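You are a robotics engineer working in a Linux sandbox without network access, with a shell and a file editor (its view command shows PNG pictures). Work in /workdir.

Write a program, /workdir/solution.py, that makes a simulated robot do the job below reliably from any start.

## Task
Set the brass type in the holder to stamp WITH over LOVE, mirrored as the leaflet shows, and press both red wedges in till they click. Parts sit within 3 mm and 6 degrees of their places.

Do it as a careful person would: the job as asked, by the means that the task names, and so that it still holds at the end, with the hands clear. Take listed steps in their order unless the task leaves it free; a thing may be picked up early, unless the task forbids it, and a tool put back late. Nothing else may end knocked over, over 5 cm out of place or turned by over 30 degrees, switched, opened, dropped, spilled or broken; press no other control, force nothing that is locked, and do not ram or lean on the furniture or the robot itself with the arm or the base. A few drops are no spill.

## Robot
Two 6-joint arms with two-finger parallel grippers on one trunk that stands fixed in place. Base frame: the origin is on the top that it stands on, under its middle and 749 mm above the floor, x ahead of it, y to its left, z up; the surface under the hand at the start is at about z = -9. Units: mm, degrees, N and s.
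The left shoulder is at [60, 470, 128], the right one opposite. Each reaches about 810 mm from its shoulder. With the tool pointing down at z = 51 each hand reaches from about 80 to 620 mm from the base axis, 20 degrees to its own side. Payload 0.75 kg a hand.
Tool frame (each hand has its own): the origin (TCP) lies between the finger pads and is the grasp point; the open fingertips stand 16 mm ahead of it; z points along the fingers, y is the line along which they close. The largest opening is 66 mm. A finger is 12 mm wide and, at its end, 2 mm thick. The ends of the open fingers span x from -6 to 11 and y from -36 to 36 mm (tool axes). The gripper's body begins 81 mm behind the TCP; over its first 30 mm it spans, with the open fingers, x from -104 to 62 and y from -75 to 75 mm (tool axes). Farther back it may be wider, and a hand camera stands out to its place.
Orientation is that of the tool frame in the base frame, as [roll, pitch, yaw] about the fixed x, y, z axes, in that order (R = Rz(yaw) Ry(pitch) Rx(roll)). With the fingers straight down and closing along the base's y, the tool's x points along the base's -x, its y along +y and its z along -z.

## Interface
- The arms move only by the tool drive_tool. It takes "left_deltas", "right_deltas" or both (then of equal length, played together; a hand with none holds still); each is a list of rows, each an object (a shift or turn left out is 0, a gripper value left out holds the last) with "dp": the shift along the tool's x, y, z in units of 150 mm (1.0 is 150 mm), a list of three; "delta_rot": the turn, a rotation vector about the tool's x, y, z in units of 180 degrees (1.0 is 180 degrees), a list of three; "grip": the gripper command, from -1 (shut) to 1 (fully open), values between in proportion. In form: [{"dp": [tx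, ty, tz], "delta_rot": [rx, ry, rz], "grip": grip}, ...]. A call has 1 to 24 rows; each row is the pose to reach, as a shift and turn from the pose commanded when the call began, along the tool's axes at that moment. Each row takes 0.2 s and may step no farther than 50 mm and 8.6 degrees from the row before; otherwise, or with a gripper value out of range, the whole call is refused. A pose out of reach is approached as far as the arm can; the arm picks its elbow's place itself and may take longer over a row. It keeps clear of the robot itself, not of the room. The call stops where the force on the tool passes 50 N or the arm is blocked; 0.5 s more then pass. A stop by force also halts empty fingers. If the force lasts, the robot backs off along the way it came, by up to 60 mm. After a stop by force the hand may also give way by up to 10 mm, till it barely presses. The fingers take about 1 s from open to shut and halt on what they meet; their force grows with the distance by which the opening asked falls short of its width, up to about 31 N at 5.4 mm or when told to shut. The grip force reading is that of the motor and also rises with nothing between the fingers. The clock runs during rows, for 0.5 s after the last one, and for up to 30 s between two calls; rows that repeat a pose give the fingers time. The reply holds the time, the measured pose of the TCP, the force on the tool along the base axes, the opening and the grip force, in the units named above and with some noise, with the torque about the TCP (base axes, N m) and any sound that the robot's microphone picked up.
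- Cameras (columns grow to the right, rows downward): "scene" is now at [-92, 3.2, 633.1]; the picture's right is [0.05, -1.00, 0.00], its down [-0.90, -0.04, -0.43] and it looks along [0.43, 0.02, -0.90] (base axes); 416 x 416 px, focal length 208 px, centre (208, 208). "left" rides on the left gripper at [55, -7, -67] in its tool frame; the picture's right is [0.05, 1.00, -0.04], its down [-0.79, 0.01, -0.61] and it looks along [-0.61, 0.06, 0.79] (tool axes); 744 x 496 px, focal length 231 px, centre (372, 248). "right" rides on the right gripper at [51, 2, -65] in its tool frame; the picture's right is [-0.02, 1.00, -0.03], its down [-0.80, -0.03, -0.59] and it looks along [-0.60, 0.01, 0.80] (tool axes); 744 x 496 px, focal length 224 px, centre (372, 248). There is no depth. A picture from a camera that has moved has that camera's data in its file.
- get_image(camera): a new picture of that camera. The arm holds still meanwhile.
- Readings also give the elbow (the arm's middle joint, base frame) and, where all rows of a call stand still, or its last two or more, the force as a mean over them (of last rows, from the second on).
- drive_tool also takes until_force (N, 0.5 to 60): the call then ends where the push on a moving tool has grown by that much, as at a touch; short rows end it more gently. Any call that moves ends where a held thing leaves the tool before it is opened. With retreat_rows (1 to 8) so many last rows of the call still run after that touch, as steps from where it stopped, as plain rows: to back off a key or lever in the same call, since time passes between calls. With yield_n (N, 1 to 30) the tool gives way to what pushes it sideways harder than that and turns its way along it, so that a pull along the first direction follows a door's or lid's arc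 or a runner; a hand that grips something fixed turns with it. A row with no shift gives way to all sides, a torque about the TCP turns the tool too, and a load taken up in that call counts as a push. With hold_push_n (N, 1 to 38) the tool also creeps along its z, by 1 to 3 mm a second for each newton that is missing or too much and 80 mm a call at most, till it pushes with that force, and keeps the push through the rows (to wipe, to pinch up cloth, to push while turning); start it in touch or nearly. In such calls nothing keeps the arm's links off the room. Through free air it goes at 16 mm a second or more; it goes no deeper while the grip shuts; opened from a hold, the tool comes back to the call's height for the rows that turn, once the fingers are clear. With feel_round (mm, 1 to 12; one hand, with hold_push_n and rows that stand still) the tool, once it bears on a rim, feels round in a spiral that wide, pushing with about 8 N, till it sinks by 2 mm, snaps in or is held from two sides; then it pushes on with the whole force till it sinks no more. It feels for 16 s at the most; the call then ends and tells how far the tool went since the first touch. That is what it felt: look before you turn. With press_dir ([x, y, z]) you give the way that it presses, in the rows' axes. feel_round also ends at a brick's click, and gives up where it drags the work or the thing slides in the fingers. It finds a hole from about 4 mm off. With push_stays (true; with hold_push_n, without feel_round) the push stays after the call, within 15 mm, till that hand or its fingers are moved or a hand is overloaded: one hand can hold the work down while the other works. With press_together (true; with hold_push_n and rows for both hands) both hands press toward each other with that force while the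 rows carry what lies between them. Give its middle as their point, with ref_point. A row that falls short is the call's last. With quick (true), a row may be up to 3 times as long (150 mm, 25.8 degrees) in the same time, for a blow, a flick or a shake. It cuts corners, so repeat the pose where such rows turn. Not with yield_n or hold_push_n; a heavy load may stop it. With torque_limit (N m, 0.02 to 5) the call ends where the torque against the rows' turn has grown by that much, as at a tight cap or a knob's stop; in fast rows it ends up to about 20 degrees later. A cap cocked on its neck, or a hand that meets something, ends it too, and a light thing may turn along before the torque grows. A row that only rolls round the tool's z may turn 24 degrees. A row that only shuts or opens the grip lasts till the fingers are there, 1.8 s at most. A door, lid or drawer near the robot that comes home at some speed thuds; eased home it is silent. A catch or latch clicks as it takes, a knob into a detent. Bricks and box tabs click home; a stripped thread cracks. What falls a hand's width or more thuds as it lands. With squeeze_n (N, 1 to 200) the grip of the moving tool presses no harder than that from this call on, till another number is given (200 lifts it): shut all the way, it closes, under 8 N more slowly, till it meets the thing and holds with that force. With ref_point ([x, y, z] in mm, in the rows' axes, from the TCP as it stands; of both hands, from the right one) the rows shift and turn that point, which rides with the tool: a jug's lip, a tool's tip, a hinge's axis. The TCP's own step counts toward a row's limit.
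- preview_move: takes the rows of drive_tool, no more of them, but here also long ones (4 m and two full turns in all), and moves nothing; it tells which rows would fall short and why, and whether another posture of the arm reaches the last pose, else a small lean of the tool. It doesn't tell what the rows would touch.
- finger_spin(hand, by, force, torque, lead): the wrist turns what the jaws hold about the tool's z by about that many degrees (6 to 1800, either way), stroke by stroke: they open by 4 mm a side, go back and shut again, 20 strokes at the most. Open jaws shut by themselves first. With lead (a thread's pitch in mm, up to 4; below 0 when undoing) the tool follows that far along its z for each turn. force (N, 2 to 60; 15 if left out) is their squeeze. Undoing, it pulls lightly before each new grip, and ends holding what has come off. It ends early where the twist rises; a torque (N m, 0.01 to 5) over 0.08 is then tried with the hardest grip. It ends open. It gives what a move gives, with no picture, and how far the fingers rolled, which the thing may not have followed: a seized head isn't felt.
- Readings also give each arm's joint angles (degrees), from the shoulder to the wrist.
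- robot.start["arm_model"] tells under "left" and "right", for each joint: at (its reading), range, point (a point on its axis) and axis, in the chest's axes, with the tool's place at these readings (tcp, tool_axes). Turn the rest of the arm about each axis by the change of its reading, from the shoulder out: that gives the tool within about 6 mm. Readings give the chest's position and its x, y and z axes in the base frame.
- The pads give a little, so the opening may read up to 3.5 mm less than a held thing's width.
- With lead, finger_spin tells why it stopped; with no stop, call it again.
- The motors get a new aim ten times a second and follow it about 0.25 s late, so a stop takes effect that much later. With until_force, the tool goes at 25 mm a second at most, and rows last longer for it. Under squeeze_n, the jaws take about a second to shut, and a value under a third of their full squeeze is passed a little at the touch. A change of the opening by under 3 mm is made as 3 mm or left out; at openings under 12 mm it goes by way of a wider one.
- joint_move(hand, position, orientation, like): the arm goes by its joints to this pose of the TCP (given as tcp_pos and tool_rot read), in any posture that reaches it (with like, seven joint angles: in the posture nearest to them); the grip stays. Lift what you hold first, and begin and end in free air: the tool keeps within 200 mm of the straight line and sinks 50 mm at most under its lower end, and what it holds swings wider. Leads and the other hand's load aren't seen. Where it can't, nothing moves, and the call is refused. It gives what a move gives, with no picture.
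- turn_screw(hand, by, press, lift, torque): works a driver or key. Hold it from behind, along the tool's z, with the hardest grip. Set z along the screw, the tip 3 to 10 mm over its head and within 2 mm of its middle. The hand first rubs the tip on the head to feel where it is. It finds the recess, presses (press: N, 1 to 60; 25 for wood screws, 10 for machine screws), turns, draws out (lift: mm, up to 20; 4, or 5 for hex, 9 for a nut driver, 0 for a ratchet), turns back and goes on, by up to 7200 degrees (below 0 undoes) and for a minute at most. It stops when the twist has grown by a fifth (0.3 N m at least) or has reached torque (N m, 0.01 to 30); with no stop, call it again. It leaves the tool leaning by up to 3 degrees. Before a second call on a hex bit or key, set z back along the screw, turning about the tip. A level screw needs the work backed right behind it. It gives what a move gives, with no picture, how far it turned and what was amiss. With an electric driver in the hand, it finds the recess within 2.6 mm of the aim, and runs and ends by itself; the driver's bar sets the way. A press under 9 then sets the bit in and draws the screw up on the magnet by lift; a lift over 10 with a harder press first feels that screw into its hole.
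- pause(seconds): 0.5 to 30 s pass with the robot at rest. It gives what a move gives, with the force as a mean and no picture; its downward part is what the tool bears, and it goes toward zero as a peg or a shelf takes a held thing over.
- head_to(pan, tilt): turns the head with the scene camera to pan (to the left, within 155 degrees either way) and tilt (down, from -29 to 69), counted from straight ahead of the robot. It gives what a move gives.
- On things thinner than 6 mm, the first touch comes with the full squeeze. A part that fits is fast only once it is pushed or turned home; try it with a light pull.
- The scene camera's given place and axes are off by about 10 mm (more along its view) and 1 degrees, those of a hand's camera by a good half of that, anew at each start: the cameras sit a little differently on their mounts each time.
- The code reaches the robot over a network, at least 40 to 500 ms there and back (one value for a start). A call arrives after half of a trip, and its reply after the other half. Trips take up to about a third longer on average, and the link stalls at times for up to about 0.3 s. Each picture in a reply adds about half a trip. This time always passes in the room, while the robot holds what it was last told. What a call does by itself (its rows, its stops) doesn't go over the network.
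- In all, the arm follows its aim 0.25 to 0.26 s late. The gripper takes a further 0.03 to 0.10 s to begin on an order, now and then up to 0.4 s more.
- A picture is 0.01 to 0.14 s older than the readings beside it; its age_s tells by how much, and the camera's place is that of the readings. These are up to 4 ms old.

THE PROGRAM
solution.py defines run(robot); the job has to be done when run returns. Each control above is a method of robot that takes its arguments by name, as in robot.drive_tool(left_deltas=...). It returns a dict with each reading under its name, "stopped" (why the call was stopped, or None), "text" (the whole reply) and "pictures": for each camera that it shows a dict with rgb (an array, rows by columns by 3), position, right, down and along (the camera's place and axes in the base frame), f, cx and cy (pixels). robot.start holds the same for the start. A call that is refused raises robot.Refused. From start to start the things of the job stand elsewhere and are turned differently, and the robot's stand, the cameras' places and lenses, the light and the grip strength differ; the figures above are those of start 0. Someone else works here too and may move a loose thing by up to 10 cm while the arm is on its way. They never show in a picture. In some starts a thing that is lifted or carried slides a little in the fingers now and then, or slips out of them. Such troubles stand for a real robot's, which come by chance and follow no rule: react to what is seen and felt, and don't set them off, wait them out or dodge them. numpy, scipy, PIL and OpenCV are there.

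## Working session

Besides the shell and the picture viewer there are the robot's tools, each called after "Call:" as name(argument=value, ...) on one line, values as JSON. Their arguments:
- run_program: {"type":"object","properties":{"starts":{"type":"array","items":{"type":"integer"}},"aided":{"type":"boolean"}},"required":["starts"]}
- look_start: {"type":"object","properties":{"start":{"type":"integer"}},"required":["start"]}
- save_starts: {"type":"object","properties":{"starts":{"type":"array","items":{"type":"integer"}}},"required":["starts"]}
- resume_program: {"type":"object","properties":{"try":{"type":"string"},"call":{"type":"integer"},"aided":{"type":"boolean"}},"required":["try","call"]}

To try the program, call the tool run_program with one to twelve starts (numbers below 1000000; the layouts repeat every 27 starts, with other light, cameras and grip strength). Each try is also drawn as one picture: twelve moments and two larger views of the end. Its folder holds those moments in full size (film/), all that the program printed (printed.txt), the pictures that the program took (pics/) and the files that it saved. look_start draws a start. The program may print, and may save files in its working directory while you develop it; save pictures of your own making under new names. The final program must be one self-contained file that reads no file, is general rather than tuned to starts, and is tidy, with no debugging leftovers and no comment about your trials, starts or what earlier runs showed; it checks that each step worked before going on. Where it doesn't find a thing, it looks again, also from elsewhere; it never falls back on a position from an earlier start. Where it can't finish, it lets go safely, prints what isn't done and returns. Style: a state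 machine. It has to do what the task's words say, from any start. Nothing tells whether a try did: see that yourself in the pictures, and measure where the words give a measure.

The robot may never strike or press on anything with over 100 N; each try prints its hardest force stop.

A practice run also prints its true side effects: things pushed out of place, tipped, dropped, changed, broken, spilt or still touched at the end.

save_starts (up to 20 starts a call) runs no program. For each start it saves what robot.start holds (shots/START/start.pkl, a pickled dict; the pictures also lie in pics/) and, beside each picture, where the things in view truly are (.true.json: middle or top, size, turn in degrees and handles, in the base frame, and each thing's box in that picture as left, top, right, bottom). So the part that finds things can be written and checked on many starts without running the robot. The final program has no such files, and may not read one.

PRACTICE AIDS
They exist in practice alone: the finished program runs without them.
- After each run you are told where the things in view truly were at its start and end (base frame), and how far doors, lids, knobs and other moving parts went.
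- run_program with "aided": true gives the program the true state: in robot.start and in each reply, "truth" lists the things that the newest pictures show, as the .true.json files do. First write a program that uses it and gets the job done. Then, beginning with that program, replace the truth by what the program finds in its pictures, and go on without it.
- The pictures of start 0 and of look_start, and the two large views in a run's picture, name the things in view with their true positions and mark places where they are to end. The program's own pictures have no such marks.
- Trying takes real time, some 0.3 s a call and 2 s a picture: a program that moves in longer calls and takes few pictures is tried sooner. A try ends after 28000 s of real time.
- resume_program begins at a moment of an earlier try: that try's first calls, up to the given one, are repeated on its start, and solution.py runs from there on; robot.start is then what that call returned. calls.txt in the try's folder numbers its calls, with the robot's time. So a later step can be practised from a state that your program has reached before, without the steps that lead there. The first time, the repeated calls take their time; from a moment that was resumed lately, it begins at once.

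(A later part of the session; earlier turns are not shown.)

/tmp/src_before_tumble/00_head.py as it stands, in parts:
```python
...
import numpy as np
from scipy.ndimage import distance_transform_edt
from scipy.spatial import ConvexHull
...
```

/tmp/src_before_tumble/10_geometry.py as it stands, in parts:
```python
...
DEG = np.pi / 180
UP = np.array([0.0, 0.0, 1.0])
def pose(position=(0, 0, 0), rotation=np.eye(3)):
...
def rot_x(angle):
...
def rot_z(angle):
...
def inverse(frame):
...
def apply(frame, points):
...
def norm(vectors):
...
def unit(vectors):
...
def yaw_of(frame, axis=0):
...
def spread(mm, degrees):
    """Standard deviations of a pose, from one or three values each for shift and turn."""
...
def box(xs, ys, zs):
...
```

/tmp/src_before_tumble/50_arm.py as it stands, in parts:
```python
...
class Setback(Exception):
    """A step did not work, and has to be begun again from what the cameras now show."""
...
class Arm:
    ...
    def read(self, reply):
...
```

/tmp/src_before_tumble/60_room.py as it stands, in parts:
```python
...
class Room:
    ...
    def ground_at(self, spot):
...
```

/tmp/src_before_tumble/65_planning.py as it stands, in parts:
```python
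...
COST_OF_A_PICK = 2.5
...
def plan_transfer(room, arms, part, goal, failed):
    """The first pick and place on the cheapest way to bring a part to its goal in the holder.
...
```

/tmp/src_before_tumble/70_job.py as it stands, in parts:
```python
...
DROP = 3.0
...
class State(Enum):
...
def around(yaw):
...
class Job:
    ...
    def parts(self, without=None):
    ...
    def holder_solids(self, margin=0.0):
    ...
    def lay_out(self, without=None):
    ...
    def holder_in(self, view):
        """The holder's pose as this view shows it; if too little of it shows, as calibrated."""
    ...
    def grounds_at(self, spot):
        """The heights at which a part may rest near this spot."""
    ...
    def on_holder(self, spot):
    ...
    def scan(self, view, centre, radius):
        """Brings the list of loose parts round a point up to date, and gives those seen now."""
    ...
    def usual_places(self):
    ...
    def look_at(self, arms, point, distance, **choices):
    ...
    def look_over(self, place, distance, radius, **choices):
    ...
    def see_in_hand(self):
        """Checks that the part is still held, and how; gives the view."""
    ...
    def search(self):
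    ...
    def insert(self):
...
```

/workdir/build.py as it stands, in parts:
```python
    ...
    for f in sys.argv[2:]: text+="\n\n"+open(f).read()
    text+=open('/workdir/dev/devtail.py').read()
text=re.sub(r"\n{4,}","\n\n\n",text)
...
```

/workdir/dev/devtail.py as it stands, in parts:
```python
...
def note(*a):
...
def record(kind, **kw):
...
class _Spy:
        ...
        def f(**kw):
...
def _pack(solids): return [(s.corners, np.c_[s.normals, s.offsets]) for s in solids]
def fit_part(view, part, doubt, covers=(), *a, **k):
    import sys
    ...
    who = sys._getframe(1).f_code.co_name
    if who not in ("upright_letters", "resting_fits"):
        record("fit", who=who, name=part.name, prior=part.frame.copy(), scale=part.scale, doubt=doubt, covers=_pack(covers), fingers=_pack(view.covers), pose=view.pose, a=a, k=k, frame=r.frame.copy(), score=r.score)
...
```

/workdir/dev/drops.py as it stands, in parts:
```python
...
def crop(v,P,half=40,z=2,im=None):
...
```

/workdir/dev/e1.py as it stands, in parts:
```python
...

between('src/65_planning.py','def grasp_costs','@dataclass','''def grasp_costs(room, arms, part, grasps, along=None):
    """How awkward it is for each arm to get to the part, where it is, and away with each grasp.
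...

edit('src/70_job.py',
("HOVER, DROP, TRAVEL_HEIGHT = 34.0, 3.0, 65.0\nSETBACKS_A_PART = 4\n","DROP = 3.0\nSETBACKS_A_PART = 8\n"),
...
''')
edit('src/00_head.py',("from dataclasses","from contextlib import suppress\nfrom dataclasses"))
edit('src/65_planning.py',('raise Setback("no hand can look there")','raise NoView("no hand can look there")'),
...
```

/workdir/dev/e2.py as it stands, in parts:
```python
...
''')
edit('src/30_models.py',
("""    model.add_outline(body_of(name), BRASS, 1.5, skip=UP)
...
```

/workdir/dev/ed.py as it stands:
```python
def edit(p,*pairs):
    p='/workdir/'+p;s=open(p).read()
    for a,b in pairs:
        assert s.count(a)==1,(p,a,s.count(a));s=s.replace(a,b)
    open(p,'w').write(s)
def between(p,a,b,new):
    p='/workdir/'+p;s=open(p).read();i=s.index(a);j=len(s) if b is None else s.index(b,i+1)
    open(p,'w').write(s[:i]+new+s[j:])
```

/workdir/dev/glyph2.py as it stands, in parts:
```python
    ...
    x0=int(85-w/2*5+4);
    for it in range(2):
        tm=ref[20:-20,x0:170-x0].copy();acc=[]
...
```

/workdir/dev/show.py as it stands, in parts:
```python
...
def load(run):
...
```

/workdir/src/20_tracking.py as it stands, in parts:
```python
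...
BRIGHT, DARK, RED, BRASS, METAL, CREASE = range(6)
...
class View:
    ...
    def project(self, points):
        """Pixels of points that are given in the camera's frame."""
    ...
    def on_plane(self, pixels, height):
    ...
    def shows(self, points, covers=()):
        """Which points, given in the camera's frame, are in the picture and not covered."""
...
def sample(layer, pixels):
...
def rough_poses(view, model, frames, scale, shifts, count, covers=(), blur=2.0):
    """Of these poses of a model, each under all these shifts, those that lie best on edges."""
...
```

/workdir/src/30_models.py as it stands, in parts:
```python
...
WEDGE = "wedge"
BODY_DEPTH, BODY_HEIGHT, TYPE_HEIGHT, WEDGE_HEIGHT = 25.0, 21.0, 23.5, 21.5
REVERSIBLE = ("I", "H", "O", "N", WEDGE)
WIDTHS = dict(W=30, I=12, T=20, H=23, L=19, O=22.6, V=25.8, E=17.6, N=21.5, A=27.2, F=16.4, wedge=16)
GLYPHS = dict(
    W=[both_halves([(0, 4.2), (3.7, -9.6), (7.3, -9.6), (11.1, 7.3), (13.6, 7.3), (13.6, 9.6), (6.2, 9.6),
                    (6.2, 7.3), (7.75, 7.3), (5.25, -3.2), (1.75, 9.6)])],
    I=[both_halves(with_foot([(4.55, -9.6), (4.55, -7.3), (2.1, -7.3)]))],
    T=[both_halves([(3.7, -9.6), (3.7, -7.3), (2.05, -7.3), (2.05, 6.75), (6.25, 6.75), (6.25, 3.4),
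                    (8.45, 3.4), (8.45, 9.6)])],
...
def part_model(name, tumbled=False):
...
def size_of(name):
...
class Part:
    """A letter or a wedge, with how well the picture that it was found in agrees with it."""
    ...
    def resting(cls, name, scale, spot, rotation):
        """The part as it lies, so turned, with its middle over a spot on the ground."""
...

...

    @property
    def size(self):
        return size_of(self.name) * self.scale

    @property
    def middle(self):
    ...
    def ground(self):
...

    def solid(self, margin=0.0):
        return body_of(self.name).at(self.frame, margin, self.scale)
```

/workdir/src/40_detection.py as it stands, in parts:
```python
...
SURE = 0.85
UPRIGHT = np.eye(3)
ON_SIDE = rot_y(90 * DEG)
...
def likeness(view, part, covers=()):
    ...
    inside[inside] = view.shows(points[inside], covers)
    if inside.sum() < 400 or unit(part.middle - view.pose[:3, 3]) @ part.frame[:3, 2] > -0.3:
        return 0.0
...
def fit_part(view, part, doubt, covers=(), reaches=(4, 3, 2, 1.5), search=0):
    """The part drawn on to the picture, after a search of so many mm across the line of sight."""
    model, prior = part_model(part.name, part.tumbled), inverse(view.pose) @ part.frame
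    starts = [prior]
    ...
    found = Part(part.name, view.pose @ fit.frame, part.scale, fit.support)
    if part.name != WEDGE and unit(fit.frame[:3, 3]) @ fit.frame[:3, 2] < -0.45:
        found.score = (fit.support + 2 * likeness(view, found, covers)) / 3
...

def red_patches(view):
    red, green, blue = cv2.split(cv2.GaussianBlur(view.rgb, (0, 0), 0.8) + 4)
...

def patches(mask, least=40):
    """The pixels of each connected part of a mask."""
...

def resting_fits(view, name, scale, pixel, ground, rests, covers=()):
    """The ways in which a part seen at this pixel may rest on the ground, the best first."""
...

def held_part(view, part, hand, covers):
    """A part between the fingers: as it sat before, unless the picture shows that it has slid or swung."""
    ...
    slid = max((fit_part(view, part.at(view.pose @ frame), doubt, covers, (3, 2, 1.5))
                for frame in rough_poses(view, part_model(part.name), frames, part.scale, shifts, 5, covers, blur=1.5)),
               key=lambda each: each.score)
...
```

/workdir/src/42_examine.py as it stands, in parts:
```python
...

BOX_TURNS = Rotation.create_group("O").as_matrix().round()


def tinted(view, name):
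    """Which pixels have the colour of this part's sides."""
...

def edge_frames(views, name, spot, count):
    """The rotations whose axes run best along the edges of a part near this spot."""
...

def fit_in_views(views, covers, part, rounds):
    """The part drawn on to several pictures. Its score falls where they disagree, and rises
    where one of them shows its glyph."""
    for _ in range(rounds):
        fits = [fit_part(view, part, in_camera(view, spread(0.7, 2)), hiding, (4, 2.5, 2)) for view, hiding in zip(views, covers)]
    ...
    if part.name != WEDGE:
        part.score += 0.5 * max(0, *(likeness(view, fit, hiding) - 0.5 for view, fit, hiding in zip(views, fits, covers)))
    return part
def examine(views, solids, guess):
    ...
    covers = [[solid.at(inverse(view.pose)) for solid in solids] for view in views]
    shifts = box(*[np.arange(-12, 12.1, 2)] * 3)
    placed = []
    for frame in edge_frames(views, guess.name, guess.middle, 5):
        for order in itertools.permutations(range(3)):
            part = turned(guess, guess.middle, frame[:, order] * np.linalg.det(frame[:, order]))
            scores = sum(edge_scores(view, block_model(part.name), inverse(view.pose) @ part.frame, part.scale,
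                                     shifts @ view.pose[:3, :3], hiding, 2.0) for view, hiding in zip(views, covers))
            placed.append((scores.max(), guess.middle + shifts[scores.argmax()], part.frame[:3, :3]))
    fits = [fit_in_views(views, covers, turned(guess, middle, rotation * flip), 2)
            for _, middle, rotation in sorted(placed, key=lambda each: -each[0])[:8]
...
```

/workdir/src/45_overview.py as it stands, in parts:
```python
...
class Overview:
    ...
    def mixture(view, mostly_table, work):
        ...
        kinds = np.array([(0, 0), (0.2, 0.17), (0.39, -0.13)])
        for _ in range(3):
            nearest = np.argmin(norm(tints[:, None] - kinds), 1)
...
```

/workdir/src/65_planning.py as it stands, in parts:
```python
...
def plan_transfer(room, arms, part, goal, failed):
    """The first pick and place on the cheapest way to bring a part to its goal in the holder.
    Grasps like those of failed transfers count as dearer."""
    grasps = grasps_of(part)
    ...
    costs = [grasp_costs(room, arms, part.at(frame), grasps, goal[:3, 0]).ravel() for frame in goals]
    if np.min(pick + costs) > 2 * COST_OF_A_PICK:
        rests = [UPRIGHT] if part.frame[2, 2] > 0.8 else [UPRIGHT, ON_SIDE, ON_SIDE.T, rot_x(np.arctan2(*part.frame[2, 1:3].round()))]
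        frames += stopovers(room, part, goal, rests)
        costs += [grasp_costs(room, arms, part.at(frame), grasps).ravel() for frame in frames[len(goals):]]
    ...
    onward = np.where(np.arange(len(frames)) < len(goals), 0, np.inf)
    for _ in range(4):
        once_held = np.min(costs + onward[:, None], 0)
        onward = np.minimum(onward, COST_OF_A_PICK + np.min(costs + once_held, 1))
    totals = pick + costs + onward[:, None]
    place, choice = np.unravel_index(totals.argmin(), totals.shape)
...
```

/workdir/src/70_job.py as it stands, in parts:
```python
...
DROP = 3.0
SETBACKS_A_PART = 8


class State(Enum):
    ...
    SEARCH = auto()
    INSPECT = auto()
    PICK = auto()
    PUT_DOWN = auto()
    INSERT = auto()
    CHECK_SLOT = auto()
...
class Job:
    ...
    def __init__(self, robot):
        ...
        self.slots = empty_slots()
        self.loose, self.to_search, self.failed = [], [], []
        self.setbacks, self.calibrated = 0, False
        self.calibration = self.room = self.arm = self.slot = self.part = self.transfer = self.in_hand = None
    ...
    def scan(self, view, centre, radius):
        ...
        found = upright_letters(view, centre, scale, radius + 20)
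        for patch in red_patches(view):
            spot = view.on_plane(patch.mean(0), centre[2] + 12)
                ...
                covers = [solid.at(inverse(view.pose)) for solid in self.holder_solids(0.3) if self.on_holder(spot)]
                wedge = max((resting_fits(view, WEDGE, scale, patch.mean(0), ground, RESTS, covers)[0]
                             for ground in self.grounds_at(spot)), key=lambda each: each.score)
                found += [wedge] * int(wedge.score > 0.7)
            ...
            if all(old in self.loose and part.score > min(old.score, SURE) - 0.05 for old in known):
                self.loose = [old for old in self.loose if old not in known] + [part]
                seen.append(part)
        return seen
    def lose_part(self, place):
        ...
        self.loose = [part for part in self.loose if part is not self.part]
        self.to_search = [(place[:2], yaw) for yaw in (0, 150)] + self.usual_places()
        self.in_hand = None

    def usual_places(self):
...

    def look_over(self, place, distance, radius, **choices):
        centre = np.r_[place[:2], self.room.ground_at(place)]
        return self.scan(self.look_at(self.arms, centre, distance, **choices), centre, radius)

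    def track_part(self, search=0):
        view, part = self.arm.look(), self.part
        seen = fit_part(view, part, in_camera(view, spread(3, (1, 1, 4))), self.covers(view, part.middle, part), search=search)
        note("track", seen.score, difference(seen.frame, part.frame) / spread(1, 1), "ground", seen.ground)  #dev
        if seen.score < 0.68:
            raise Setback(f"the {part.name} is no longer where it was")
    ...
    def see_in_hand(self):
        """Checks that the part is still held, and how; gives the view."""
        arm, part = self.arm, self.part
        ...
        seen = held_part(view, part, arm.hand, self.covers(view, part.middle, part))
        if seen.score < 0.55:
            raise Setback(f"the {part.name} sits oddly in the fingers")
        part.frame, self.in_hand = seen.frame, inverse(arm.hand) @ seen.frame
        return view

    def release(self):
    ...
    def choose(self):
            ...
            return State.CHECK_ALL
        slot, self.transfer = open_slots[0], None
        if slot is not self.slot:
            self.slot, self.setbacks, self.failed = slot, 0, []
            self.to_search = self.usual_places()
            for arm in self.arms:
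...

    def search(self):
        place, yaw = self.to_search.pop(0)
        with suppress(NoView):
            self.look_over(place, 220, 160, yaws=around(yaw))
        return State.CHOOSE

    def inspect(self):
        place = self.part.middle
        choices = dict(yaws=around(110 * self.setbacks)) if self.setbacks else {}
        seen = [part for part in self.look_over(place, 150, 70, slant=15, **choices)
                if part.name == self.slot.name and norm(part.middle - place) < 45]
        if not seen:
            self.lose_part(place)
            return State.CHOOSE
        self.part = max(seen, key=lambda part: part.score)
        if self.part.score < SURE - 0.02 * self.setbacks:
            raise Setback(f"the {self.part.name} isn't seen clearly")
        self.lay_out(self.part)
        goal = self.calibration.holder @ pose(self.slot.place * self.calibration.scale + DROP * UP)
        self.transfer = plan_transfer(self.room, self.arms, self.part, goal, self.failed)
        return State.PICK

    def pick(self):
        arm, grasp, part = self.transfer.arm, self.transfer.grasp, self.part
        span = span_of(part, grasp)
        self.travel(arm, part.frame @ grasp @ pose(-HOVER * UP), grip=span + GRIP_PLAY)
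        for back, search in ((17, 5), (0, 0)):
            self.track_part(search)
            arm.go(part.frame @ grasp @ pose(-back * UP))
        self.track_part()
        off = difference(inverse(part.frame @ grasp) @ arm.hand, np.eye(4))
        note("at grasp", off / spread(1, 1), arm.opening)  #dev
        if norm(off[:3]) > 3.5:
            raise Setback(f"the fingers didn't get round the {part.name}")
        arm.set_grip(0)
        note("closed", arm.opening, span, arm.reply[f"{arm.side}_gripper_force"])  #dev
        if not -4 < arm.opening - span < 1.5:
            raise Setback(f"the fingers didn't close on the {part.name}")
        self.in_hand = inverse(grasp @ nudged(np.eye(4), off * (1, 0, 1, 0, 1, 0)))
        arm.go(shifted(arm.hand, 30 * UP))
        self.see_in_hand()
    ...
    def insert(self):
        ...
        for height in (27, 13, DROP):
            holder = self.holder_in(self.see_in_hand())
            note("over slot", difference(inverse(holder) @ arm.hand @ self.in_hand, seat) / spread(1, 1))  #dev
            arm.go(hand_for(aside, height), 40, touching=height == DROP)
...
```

View /tmp/m.png

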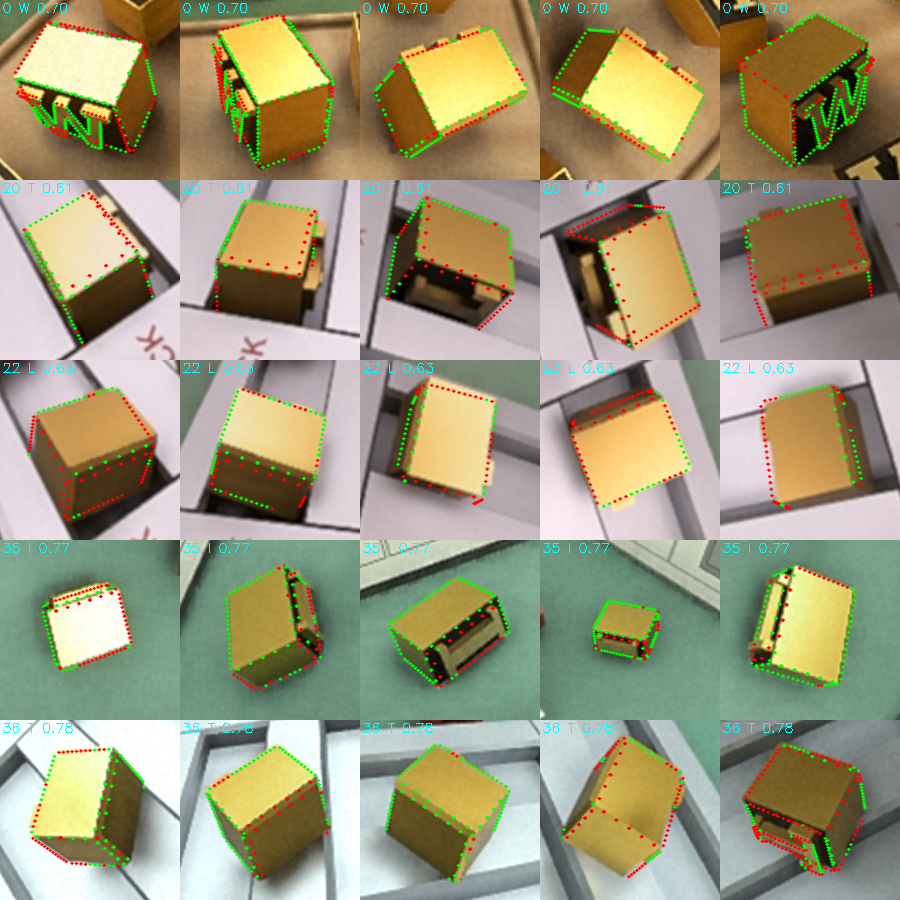

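```bash
cd /workdir/dev && cat > e3.py <<'E'
from ed import *
s=open('/workdir/src/42_examine.py').read()
tint=s[s.index('def tinted'):s.index('def edge_frames')]
edit('src/42_examine.py',(tint,'''def stray_spots(view, name, known, height):
    """Where the picture shows a part-sized patch of a part's colour that no known part explains."""
    mask = tinted(view, name).astype(np.uint8)
    for part in known:
        corners = apply(inverse(view.pose), part.middle + 1.4 * (part.solid().corners - part.middle))
        if corners[:, 2].min() > 20:
            cv2.fillConvexPoly(mask, cv2.convexHull(view.project(corners).astype(np.int32)), 0)
    spots = []
    for patch in patches(cv2.morphologyEx(mask, cv2.MORPH_OPEN, np.ones((4, 4), np.uint8))):
        outline = view.on_plane(cv2.convexHull(patch.astype(np.int32))[:, 0], height)
        if 80 < cv2.contourArea(outline[:, :2].astype(np.float32)) < 3000:
            spots.append(view.on_plane(patch.mean(0), height))
    return spots


def tinted_middle(views, name, spot, solids):
    """The place near a spot, outside the solids, that most views show in a part's colour."""
    points = box(*[np.arange(-36, 37, 3)] * 3) + spot
    votes = np.mean([sample(tinted(view, name).astype(np.float32), view.project(apply(inverse(view.pose), points))[None])[0]
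                     for view in views], 0) ** 4
    for solid in solids:
        votes *= np.max(points @ solid.normals.T + solid.offsets, 1) > 1
    return points[gaussian_filter(votes.reshape(25, 25, 25), 2.5, mode="constant").argmax()]


'''),
("def fit_in_views",'''def black_on_face(view, part, covers):
    """How many more black spots a letter shows on its face than on its plain sides."""
    grid = box(*[np.linspace(-1, 1, 9)] * 3)
    grid = grid[np.sum(np.abs(grid) == 1, 1) == 1]
    frame = inverse(view.pose) @ part.frame
    points = apply(frame, (grid + UP) * (WIDTHS[part.name], BODY_DEPTH, BODY_HEIGHT) * part.scale / 2)
    seen = view.shows(points, covers) & (np.sum(np.trunc(grid) @ frame[:3, :3].T * unit(points), 1) < -0.25)
    _, green, blue = sample(view.rgb, view.project(points)[None])[0].T
    return np.where(grid[:, 2] == 1, 1, -1) @ (seen & (green < 60) & (green < 1.45 * blue + 3))


def fit_in_views'''),
('''where one of them shows its glyph."""''','''where they show its black face on the right side."""'''),
("0.5 * max(0, *(likeness(view, fit, hiding) - 0.5 for view, fit, hiding in zip(views, fits, covers)))",
 "0.2 * np.tanh(sum(map(black_on_face, views, fits, covers)) / 25)"),
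("def fit_in_views(views, covers, part, rounds):","def fit_in_views(views, covers, part):"),("range(rounds)","range(2)"),("rotation * flip), 2)","rotation * flip))"),
("""    shifts = box(*[np.arange(-12, 12.1, 2)] * 3)
    placed = []
    for frame in edge_frames(views, guess.name, guess.middle, 5):
        for order in itertools.permutations(range(3)):
            part = turned(guess, guess.middle,""","""    spot, shifts = tinted_middle(views, guess.name, guess.middle, solids), box(*[np.arange(-9, 9.1, 1.5)] * 3)
    placed = []
    for frame in edge_frames(views, guess.name, spot, 5):
        for order in itertools.permutations(range(3)):
            part = turned(guess, spot,"""),("guess.middle + shifts[","spot + shifts["),("[:8]\n","[:10]\n"))
between('src/40_detection.py','def red_patches','def patches',tint)
edit('src/40_detection.py',(" or unit(part.middle - view.pose[:3, 3]) @ part.frame[:3, 2] > -0.3:",":"),
("if part.name != WEDGE and unit(","if part.name != WEDGE and not part.tumbled and unit("),
("rough_poses(view, part_model(part.name), frames","rough_poses(view, part.model, frames"),
("model, prior = part_model(part.name, part.tumbled), inverse","model, prior = part.model, inverse"))
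between('src/40_detection.py','def resting_fits','def held_part','''def resting_wedge(view, scale, pixel, ground, covers):
    """The wedge that is seen at this pixel, if it rests flat on the ground."""
    fits = []
    shifts = box(*[np.arange(-6, 6.1, 1.0)] * 2, (0,)) @ view.pose[:3, :3]
    for rest in RESTS:
        height = Part.resting(WEDGE, scale, ground * UP, rest).middle[2]
        spot = np.r_[view.on_plane(pixel, height)[:2], ground]
        frames = [inverse(view.pose) @ Part.resting(WEDGE, scale, spot, rot_z(yaw * DEG) @ rest).frame
                  for yaw in range(0, 180, 10)]
        for frame in rough_poses(view, part_model(WEDGE), frames, scale, shifts, 2, covers, blur=1.5):
            wedge = fit_part(view, Part(WEDGE, view.pose @ frame, scale), in_camera(view, spread(4, (1, 1, 8))), covers)
            wedge.score -= 0.002 * max(abs(wedge.ground - ground) - 3, 0) ** 2
            fits.append(wedge)
    return max(fits, key=lambda fit: fit.score)


''')
edit('src/30_models.py',("    def solid(self, margin","""    @property
    def model(self):
        return part_model(self.name, self.tumbled)

    def solid(self, margin"""))
edit('src/00_head.py',("import distance_transform_edt","import distance_transform_edt, gaussian_filter"))
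edit('src/65_planning.py',
("""    if np.min(pick + costs) > 2 * COST_OF_A_PICK:
        rests = [UPRIGHT] if part.frame[2, 2] > 0.8 else [UPRIGHT, ON_SIDE, ON_SIDE.T, rot_x(np.arctan2(*part.frame[2, 1:3].round()))]
""","""    unread = part.tumbled and part.name != WEDGE
    if unread or np.min(pick + costs) > 2 * COST_OF_A_PICK:
        rests = [UPRIGHT] + part.tumbled * [ON_SIDE, ON_SIDE.T, rot_x(np.arctan2(*part.frame[2, 1:3].round()))]
"""),
("""    for _ in range(4):
        once_held = np.min(costs + onward[:, None], 0)
        onward = np.minimum(onward, COST_OF_A_PICK + np.min(costs + once_held, 1))
""","""    for picks in range(5):
        if unread and picks == 2:
            costs[:len(goals)] = onward[:len(goals)] = onward[np.array(frames)[:, 2, 2] < 0.5] = np.inf
        once_held = np.min(costs + onward[:, None], 0)
        onward = np.minimum(onward, COST_OF_A_PICK + np.min(costs + once_held, 1))
"""),
("    Grasps like those of","    A tumbled letter is first stood up to be read. Grasps like those of"),
('Rotation.create_group("O").as_matrix()','BOX_TURNS'))
edit('src/70_job.py',
("    INSPECT = auto()\n","    INSPECT = auto()\n    EXAMINE = auto()\n    PLAN = auto()\n"),
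("self.loose, self.to_search, self.failed = [], [], []","self.loose, self.to_search, self.dismissed, self.tried = [], [], [], []"),
("for patch in red_patches(view):","for patch in patches(tinted(view, WEDGE)):"),
("resting_fits(view, WEDGE, scale, patch.mean(0), ground, RESTS, covers)[0]\n                             for ground in self.grounds_at(spot)), key","resting_wedge(view, scale, patch.mean(0), ground, covers) for ground in self.grounds_at(spot)),\n                            key"),
("""                self.loose = [old for old in self.loose if old not in known] + [part]
""","""                if part.score >= SURE:
                    known += [old for old in self.loose if old.name == part.name != WEDGE]
                self.loose = [old for old in self.loose if old not in known] + [part]
"""),
("""        self.to_search = [(place[:2], yaw) for yaw in (0, 150)] + self.usual_places()
        self.in_hand = None
""","""        self.to_search = [(place[:2], yaw) for yaw in (0, 120, -120)] + self.usual_places()
        self.in_hand, self.dismissed = None, []
"""),
("if seen.score < 0.68:","if seen.score < (0.45 if part.tumbled else 0.68):"),
("""        if seen.score < 0.55:
            raise Setback(f"the {part.name} sits oddly in the fingers")
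        part.frame, self.in_hand = seen.frame, inverse(arm.hand) @ seen.frame
        return view
""","""        if seen.score < 0.55:
            return None
        part.frame, self.in_hand = seen.frame, inverse(arm.hand) @ seen.frame
        return view
"""),
('and how; gives the view."""','and how. Gives the view, or None if that isn\'t clear from it."""'),
("""            holder = self.holder_in(self.see_in_hand())
""","""            view = self.see_in_hand()
            if view is None:
                raise Setback(f"the {slot.name} sits oddly in the fingers")
            holder = self.holder_in(view)
"""),
("if not -4 < arm.opening - span < 1.5:","if not -4 < arm.opening - span < (3.5 if part.tumbled else 1.5):"),
("""        slot, self.transfer = open_slots[0], None
        if slot is not self.slot:
            self.slot, self.setbacks, self.failed = slot, 0, []
""","""        slot, self.transfer = open_slots[0], None
        if slot is not self.slot:
            self.slot, self.setbacks, self.picks, self.failed = slot, 0, 0, []
"""),("self.dismissed, self.tried =","self.dismissed, self.failed ="),
("self.setbacks, self.calibrated = 0, False","self.setbacks, self.picks, self.calibrated = 0, 0, False"),
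("SETBACKS_A_PART = 8\n","SETBACKS_A_PART, PICKS_A_PART = 8, 16\n"))
between('src/70_job.py','    def look_over','    def track_part','''    def look_over(self, place, distance, radius, **choices):
        centre = np.r_[place[:2], self.room.ground_at(place)]
        view = self.look_at(self.arms, centre, distance, **choices)
        return view, self.scan(view, centre, radius)

''')
between('src/70_job.py','    def search','    def pick','''    def search(self):
        (place, yaw), name = self.to_search.pop(0), self.slot.name
        with suppress(NoView):
            view, _ = self.look_over(place, 210, 160, yaws=around(yaw), slant=25)
            known = [part for part in self.parts() if part.score > 0.8 or part.name == name]
            for spot in stray_spots(view, name, known, self.calibration.table + 20):
                note("stray", spot)  #dev
                if norm(spot[:2] - place) < 160 and all(norm(spot - other) > 30 for other in self.dismissed):
                    self.loose.append(Part(name, pose(spot - 12 * UP), self.calibration.scale, -norm(spot[:2] - place) / 1000))
        return State.CHOOSE

    def inspect(self):
        part = self.part
        choices = dict(yaws=around(110 * self.setbacks)) if self.setbacks else {}
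        _, seen = self.look_over(part.middle, 150, 110, slant=15, **choices)
        same = [each for each in seen if each.name == part.name and norm(each.middle - part.middle) < 45]
        if same:
            self.part = min(same, key=lambda each: norm(each.middle - part.middle))
            self.loose = [each for each in self.loose if each is not part]
            return State.PLAN if self.part.score >= SURE else State.EXAMINE
        moved = any(each.score >= SURE and (each.name == part.name != WEDGE or norm(each.middle - part.middle) < 15) for each in seen)
        return State.CHOOSE if moved else State.EXAMINE

    def examine(self):
        guess, views = self.part, []
        for yaw in range(-144, 145, 72):
            with suppress(NoView):
                views.append(self.look_at([self.arm], guess.middle, 140, yaws=(yaw - 15, yaw, yaw + 15), slant=42))
        self.loose = [part for part in self.loose if part is not guess and norm(part.middle - guess.middle) > 15]
        near = [part.solid(0.7) for part in self.parts() if part.score > 0.5 and norm(part.middle - guess.middle) < 80]
        self.part = examine(views, near + self.holder_solids(0.3) * int(self.on_holder(guess.middle)), guess) if views else None
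        note("examined", len(views), *(() if self.part is None else (self.part.score, self.part.middle, self.part.frame[:3, 2])))  #dev
        if self.part is None or self.part.score < 0.55:
            self.dismissed.append(guess.middle)
            self.to_search.insert(0, (guess.middle[:2], 120 * len(self.dismissed)))
            return State.CHOOSE
        self.loose.append(self.part)
        return State.PLAN

    def plan(self):
        self.picks += 1
        if self.picks > PICKS_A_PART:
            print(f"The {self.slot.name} can't be brought to its place.")
            return State.RETREAT
        self.loose = [part for part in self.loose if part.score > 0]
        self.lay_out(self.part)
        goal = self.calibration.holder @ pose(self.slot.place * self.calibration.scale + DROP * UP)
        self.transfer = plan_transfer(self.room, self.arms, self.part, goal, self.failed)
        return State.PICK

''')
E
python3 e3.py && python3 t3.py | cut -c1-90; cd ..; python3 build.py dev; for r in 4 5 6; do grep -B3 -A3 "STATE SEARCH" runs/018_start$r/notes.txt | grep -v "STATE CHOOSE\|sync\|calib\|holder" | cut -c1-110 | head -14; echo; done
```

```text
0 start8 W true tilt 90 fit 90 score 0.78 alt 0.52 [-0.4  0.6 -0. ] 3s
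1 start8 I true tilt 90 fit 89 score 0.83 alt 0.58 [ 0.7  1.1 -0.8] 2s
2 start8 T true tilt 180 fit 180 score 0.88 alt 0.70 [-0.9  0.9 -1.1] 3s
3 start8 H true tilt 180 fit 179 score 0.76 alt 0.54 [-0.6  0.3 -0.6] 2s
5 start8 V true tilt 180 fit 179 score 0.87 alt 0.48 [ 0.3  1.4 -1.7] 3s
6 start8 E true tilt 180 fit 179 score 0.87 alt 0.60 [-0.7  1.4 -0.5] 3s
7 start8 wedge true tilt 90 fit 90 score 0.86 alt 0.52 [-0.9  0.9  0.2] 2s
10 start10 T true tilt 137 fit 137 score 0.89 alt 0.74 [-1.5  1.2 -1.3] 3s
12 start10 wedge true tilt 90 fit 89 score 0.82 alt 0.50 [-2.1  1.3 -2.6] 2s
13 start10 L true tilt 90 fit 90 score 0.98 alt 0.49 [-3.   1.  -2.9] 3s
14 start10 O true tilt 90 fit 89 score 0.88 alt 0.57 [-1.9  0.9 -2.2] 2s
15 start10 V true tilt 24 fit 23 score 1.08 alt 0.54 [-2.6  1.8 -1.2] 3s
17 start10 wedge true tilt 90 fit 110 score 0.63 alt 0.55 [-1.8  1.9 -1.1] 1s
19 start11 I true tilt 90 fit 90 score 0.76 alt 0.59 [ 3.2 -6.3 -0.2] 3s
20 start11 T true tilt 90 fit 90 score 0.79 alt 0.45 [ 6.8 -6.3 -1.3] 3s
21 start11 wedge true tilt 90 fit 90 score 0.86 alt 0.49 [ 5.7 -7.2 -0.9] 2s
22 start11 L true tilt 90 fit 81 score 0.65 alt 0.58 [ 7.2 -9.4 -2. ] 3s
23 start11 O true tilt 90 fit 90 score 0.88 alt 0.49 [ 6.1 -5.1  1. ] 2s
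24 start11 V true tilt 90 fit 90 score 0.60 alt 0.44 [ 12.4 -11.4  -5.7] 4s
26 start12 W true tilt 90 fit 49 score 0.29 alt 0.16 [ 44.  -18.3  32.7] 3s
28 start12 T true tilt 20 fit 20 score 1.12 alt 0.53 [ 0.4  3.8 -0.7] 3s
32 start12 V true tilt 180 fit 95 score 0.58 alt 0.39 [29.1  2.1 -2.2] 3s
35 start14 I true tilt 90 fit 89 score 0.81 alt 0.68 [ 2.5 -3.5 -3.8] 2s
36 start14 T true tilt 90 fit 90 score 0.93 alt 0.65 [ 3.6 -3.8 -3.4] 3s
37 start14 H true tilt 148 fit 148 score 0.74 alt 0.48 [ 2.4 -2.9 -2.4] 2s
38 start14 wedge true tilt 180 fit 179 score 0.88 alt 0.63 [ 1.9 -3.6 -3.7] 2s
39 start14 L true tilt 90 fit 90 score 0.85 alt 0.47 [ 2.  -3.6 -1.5] 3s
40 start14 O true tilt 90 fit 90 score 0.83 alt 0.53 [ 1.6 -2.8 -2.1] 2s
41 start14 E true tilt 90 fit 90 score 0.74 alt 0.53 [ 3.7 -3.4 -2.1] 3s
2011 lines
[61 p23 142s] SET W 0.932 [-0.33 -0.42 0.38] -0.762 1.71
[61 p23 142s] STATE SEARCH
[64 p24 150s] found H 0.951 [144.74 325.96 8.6 ] -3.54 [0.02 0. 1. ] 60
[64 p24 150s] found A 0.96 [186.71 251.55 11.1 ] -0.861 [-0.01 -0. 1. ] -77.9
[64 p24 150s] found L 0.955 [209.36 161.9 7.41] -4.4 [-0. 0. 1.] -73.2
[64 p24 150s] found N 0.942 [298.12 197.81 -7.05] -18.9 [-0. 0.01 1. ] 102
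[64 p24 150s] found wedge 0.939 [249.37 318.27 9.23] -1.6 [-0. -0. 1.] 156
[64 p24 150s] STATE SEARCH
[67 p25 159s] found T 0.967 [ 249.08 -204.34 7.45] -4.45 [ 0. -0.01 1. ] 76.2
[67 p25 159s] found O 0.973 [ 250.85 -281.3 6.74] -5.19 [-0.01 0.01 1. ] 161
[67 p25 159s] found E 0.958 [ 323.73 -341.28 6.6 ] -5.26 [-0.01 0. 1. ] -12.4
--
[151 p56 308s] SETBACK the left arm was stopped: stopped in row 8 (left hand): the held thing left the tool; t
[151 p56 308s] STATE RECOVER

[76 p27 164s] SETBACK the right arm was stopped: stopped in row 8 (right hand): the held thing left the tool; 
[76 p27 164s] STATE RECOVER
[77 p27 166s] STATE SEARCH
[80 p28 170s] found O 0.978 [ 215.39 -314.67 10.76] -1.9 [ 0.01 -0. 1. ] 136
[80 p28 170s] found H 0.967 [ 223.17 -176.59 10.94] -1.73 [ 0.01 -0.01 1. ] 9.13
--
[144 p50 283s] SETBACK the right arm was stopped: stopped in row 7 (right hand): the held thing left the tool;
[144 p50 283s] STATE RECOVER
[145 p50 285s] STATE SEARCH
[148 p51 288s] found H 0.97 [ 222.37 -177.2 10.23] -2.3 [-0. 0. 1.] 9.03
[148 p51 288s] found O 0.954 [ 215.27 -314.67 10.11] -2.48 [-0. 0.01 1. ] 136
--
[361 p122 684s] STATE INSPECT
[363 p123 689s] found wedge 0.703 [218.13 163.56 2.67] -6.57 [-1. -0. 0.05] 164

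[264 p93 519s] SET V 0.949 [-0.43 0.35 0.14] -0.445 0.694
[264 p93 519s] STATE SEARCH
[265 p93 520s] path left 0.368 270
[267 p93 528s] path right 0.397 270
[269 p94 532s] found F 0.957 [ 284.73 -180.29 26.11] 14.7 [-0.01 -0.03 1. ] -91.4
[269 p94 532s] STATE SEARCH
[269 p94 532s] path right 0.397 270
[272 p95 539s] found A 0.967 [213.58 359.97 31.32] 19.9 [-0.02 0.01 1. ] -95.8
[272 p95 539s] found E 0.968 [191.29 293.29 13.34] 2.15 [0.01 0. 1. ] 57.6
--
[272 p95 539s] STATE INSPECT
[274 p96 542s] found A 0.969 [207.46 357.88 23.47] 11.8 [-0.03 -0.02 1. ] -95.8
[274 p96 542s] STATE SEARCH
[276 p97 545s] found A 0.975 [206.38 359.03 27.76] 16.4 [-0.02 -0.01 1. ] -96
```

```bash
cd /workdir/dev && python3 - <<'E'
from ed import *
edit('src/42_examine.py',("np.arange(-9, 9.1, 1.5)","np.arange(-12, 13, 2)"),("for _ in range(2):","for _ in range(3):"))
s=open('devtail.py').read()
s+='''_upright = upright_letters
def upright_letters(view, centre, scale, radius):
    r = _upright(view, centre, scale, radius)
    record("scan", centre=centre, scale=scale, radius=radius, pose=view.pose, fingers=_pack(view.covers), found=[(p.name, p.frame, p.score) for p in r])
    return r
'''
open('devtail.py','w').write(s.replace('("upright_letters", "resting_fits")','("upright_letters", "resting_wedge", "fit_in_views")'))
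E
cat > r1.py <<'E'
# collects scan views of old runs (pose from the given camera data) with the true letters near the centre
from drops import *
out=[]
for run in ['018_start%d'%s for s in (4,5,6,7,8,9)]+['019_start%d'%s for s in (10,11,12,14)]:
    L,view=load(run);N=open(f'/workdir/runs/{run}/notes.txt').read()
    found={}
    for p,n,s in re.findall(r' p(\d+) \d+s\] found (\w+) ([\d.]+)',N): found.setdefault(int(p),{})[n]=float(s)
    for m in L:
        if m['kind']=='call' and m['reply'].get('pictures') and m['pic'] in found:
            v=view(m['pic'])
            for t in m['reply']['truth']:
                if t['name'].startswith('letter') and t['tilt']<5 and abs(t['centre'][1])>120:
                    P=apply(inverse(v.pose),np.array([t['centre']]));u=v.project(P)[0];n=t['name'][7].upper()
                    d=np.array(t['centre'])-v.pose[:3,3]
                    if abs(u[0]-372)<130 and 60<u[1]<230 and norm(d[:2])<.8*abs(d[2]): out.append((run,m['pic'],n,t['centre'],found[m['pic']].get(n,0)))
bad=[o for o in out if o[4]<.85];print(len(out),len(bad),sum(o[4]==0 for o in bad))
ims=[];cache={}
for run,p,n,c,s in bad[:48]:
    if run not in cache: cache[run]=load(run)[1]
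    im=crop(cache[run](p),c,42,2);cv2.putText(im,f"{run[9:]} p{p} {n} {s:.2f}",(2,12),0,.45,(255,255,0));ims.append(im)
cv2.imwrite('/tmp/m.png',grid(ims,8));pickle.dump(out,open('recall.pkl','wb'))
E
python3 r1.py
```

```text
292 42 42
```

View /tmp/m.png

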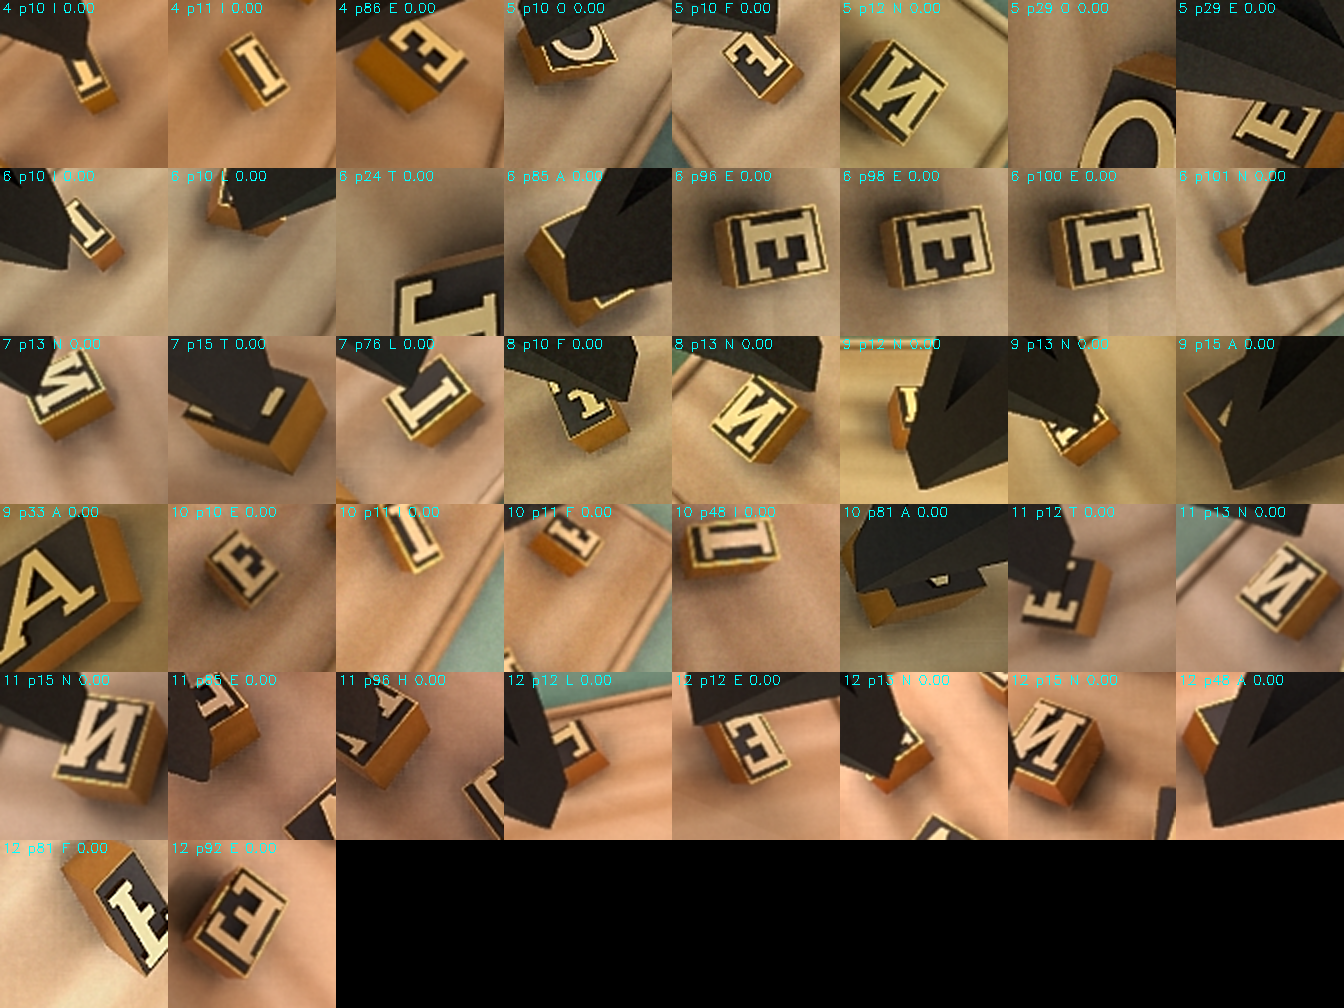

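```bash
cd /workdir/dev && cat > r2.py <<'E'
from drops import *
import lib
out=pickle.load(open('recall.pkl','rb'))
fp=lib.fit_part
for run,p,n,c,s in out:
    if (run[9:],p,n) not in (('6',96,'E'),('12',92,'E'),('4',11,'I'),('10',10,'E'),('10',48,'I'),('5',12,'N'),('10',11,'F')): continue
    L,view=load(run);v=view(p);scale=[m for m in L if m['kind']=='fit'][-1]['scale'];c=np.array(c)
    log=[]
    def spy(view,part,*a,**k):
        r=fp(view,part,*a,**k)
        if norm(part.middle-c)<22: log.append((part.name,round(yaw_of(part.frame)/DEG),round(r.score,2)))
        return r
    lib.fit_part=spy
    step=1.3*scale;ground=plane_grid(60,step)+c-UP*11.75*scale
    plan=cv2.GaussianBlur(sample(v.layers[BRIGHT],v.project(apply(inverse(v.pose),ground+UP*TYPE_HEIGHT*scale))),(0,0),.6)
    ms=sorted([(round(float(cv2.matchTemplate(plan,pat,cv2.TM_CCOEFF_NORMED).max()),2),nm,round(y/DEG)) for nm,y,pat in face_patterns()])[::-1]
    upright_letters(v,c-UP*11.75*scale,scale,90)
    print(run,p,n,ms[:2],[m for m in ms if m[1]==n][:2],[(a,b,float(c)) for a,b,c in log])
E
python3 r2.py
```

```text
018_start4 11 I [(0.64, 'L', 72), (0.63, 'L', 84)] [(0.59, 'I', 72), (0.49, 'I', 84)] [('L', 72, 0.71), ('I', 72, 0.97), ('E', 72, 0.61), ('F', 72, 0.65)]
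018_start5 12 N [(0.46, 'T', 192), (0.45, 'T', 180)] [(0.42, 'N', 48), (0.42, 'N', 36)] []
018_start6 96 E [(0.53, 'E', 60), (0.51, 'E', 48)] [(0.53, 'E', 60), (0.51, 'E', 48)] [('E', 60, 0.96), ('T', -120, 0.63), ('L', 60, 0.74), ('I', 60, 0.81)]
019_start10 10 E [(0.64, 'L', 276), (0.59, 'L', 264)] [(0.57, 'E', 84), (0.56, 'E', 96)] [('L', -84, 0.66), ('F', -96, 0.64), ('T', 96, 0.62), ('E', -96, 0.52)]
019_start10 11 F [(0.46, 'L', 96), (0.45, 'T', 276)] [(0.4, 'F', 276), (0.34, 'F', 84)] []
019_start10 48 I [(0.47, 'L', 72), (0.47, 'L', 60)] [(0.39, 'I', 60), (0.38, 'I', 72)] []
019_start12 92 E [(0.53, 'L', 324), (0.51, 'L', 312)] [(0.39, 'E', 276), (0.38, 'E', 288)] [('L', -36, 0.34), ('T', 168, 0.31), ('V', 12, 0.18), ('F', -144, 0.38)]
```

```bash
cd /workdir/dev && cat > r3.py <<'E'
from drops import *
import lib,time,itertools
out=pickle.load(open('recall.pkl','rb'));t0=time.time();res=[];false=[];nv=0
for run,g in itertools.groupby(out,lambda o:o[0]):
    L,view=load(run);fits=[m for m in L if m['kind']=='fit'];scale=fits[-1]['scale']
    truth={m['pic']:m['reply']['truth'] for m in L if m['kind']=='call' and m['reply'].get('pictures')}
    for p,gg in itertools.groupby(g,lambda o:o[1]):
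        gg=list(gg);v=view(p);nv+=1
        if nv%2 and all(o[4]>0 for o in gg): continue
        c=np.mean([o[3] for o in gg],0)-UP*11.75*scale
        F=upright_letters(v,c,scale,150)
        for o in gg: res.append((run[9:],p,o[2],o[4],max([f.score for f in F if f.name==o[2] and norm(f.middle[:2]-o[3][:2])<30]+[0])))
        false+=[(run[9:],p,f.name,round(float(f.score),2)) for f in F if f.score>.75 and not any(t['name'][:8]=='letter '+f.name.lower() and norm(f.middle[:2]-t['centre'][:2])<45 for t in truth[p])]
print(len(res),'old missed',sum(r[3]<.85 for r in res),'new missed',[(r[0],r[1],r[2],round(float(r[4]),2)) for r in res if r[4]<.85]);print('false',false,time.time()-t0)
E
python3 r3.py
python3 - <<'E'
from ed import *
between('src/40_detection.py','@lru_cache(None)\ndef face_patterns','def plane_grid','''@lru_cache(None)
def face_patterns():
    """Each letter's face under each yaw, with a mask of the face and a narrow border."""
    patterns = []
    for name in GLYPHS:
        for yaw in np.arange(0, 180 if name in REVERSIBLE else 360, 12) * DEG:
            mask = np.all(np.abs(plane_grid(31, 1.3) @ rot_z(yaw)) < size_of(name) / 2 + 1.5, 2).astype(np.float32)
            pattern = cv2.GaussianBlur(draw_face(name, yaw, 31, 1.3), (0, 0), 0.8)
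            pattern = (pattern - pattern[mask > 0].mean()) * mask
            patterns.append((name, yaw, pattern / np.sqrt(np.sum(pattern ** 2) * mask.sum()), mask / mask.sum()))
    return patterns


''')
between('src/40_detection.py','def upright_letters','def tinted','''def upright_letters(view, centre, scale, radius):
    """The letters that stand round this point on the ground."""
    step = 1.3 * scale
    ground = plane_grid(int(2 * radius / step), step) + centre
    points = apply(inverse(view.pose), ground + UP * TYPE_HEIGHT * scale)
    plan = cv2.GaussianBlur(np.log(sample(view.layers[BRIGHT], view.project(points)).clip(0) + 40), (0, 0), 0.6)
    patterns = face_patterns()
    matches = np.array([cv2.filter2D(plan, -1, pattern)
                        / np.sqrt(cv2.filter2D(plan ** 2, -1, mask) - cv2.filter2D(plan, -1, mask) ** 2 + 0.015)
                        for _, _, pattern, mask in patterns])
    left = matches.max(0)
    left[left > 0.45] *= view.shows(points[left > 0.45])
    letters = []
    while left.max() > 0.45 and len(letters) < 24:
        away = norm(ground - ground.reshape(-1, 3)[left.argmax()])
        left[away < 11 * scale] = 0
        near, fits = matches[:, away < 5], []
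        for best in np.argsort(-near.max(1))[:6]:
            guess = Part.resting(patterns[best][0], scale, ground[away < 5][near[best].argmax()], rot_z(patterns[best][1]))
            fits.append(fit_part(view, guess, in_camera(view, spread(8, (1, 1, 8))), reaches=(2.5, 2, 1.5, 1.5)))
        letters.append(max(fits, key=lambda letter: letter.score))
    return sorted((letter for letter in letters if letter.score > 0.7), key=lambda letter: -letter.score)


''')
E
python3 r3.py
```

```text
197 old missed 42 new missed [('4', 10, 'I', 0.0), ('4', 11, 'I', 0.0), ('4', 86, 'E', 0.0), ('5', 10, 'O', 0.0), ('5', 10, 'F', 0.0), ('5', 12, 'N', 0.0), ('5', 29, 'E', 0.0), ('6', 10, 'I', 0.0), ('6', 10, 'L', 0.0), ('6', 85, 'A', 0.0), ('6', 101, 'N', 0.0), ('7', 13, 'N', 0.0), ('7', 15, 'T', 0.0), ('7', 76, 'L', 0.0), ('8', 10, 'F', 0.0), ('8', 11, 'F', 0.0), ('9', 12, 'N', 0.0), ('9', 13, 'N', 0.0), ('9', 15, 'A', 0.0), ('10', 10, 'E', 0.0), ('10', 11, 'I', 0.0), ('10', 11, 'F', 0.0), ('10', 48, 'I', 0.0), ('10', 81, 'A', 0.0), ('11', 12, 'T', 0.69), ('11', 13, 'N', 0.0), ('11', 15, 'N', 0.0), ('11', 85, 'E', 0.0), ('11', 96, 'H', 0.0), ('12', 12, 'L', 0.0), ('12', 12, 'E', 0.0), ('12', 13, 'N', 0.0), ('12', 15, 'N', 0.0), ('12', 48, 'A', 0.0), ('12', 92, 'E', 0.0), ('14', 11, 'L', 0.84), ('14', 93, 'E', 0.0)]
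false [('5', 28, 'T', 0.77), ('6', 13, 'I', 0.86), ('8', 24, 'I', 0.85), ('12', 26, 'I', 0.8)] 23.903411149978638
197 old missed 42 new missed [('4', 10, 'I', 0.0), ('5', 10, 'O', 0.0), ('5', 29, 'E', 0.83), ('6', 10, 'I', 0.83), ('6', 10, 'L', 0.0), ('6', 85, 'A', 0.0), ('6', 101, 'N', 0.0), ('7', 13, 'N', 0.0), ('7', 15, 'T', 0.0), ('8', 10, 'F', 0.0), ('9', 12, 'N', 0.0), ('9', 13, 'N', 0.0), ('9', 15, 'A', 0.0), ('10', 81, 'A', 0.0), ('11', 12, 'T', 0.0), ('11', 15, 'N', 0.0), ('11', 85, 'E', 0.0), ('11', 96, 'H', 0.0), ('12', 12, 'L', 0.0), ('12', 13, 'N', 0.0), ('12', 15, 'N', 0.85), ('12', 48, 'A', 0.0), ('14', 11, 'L', 0.84)]
false [('4', 13, 'I', 0.81), ('4', 24, 'I', 0.81), ('8', 24, 'I', 0.85), ('10', 103, 'I', 0.78), ('12', 48, 'I', 0.81), ('14', 26, 'I', 0.82)] 266.37066102027893
```

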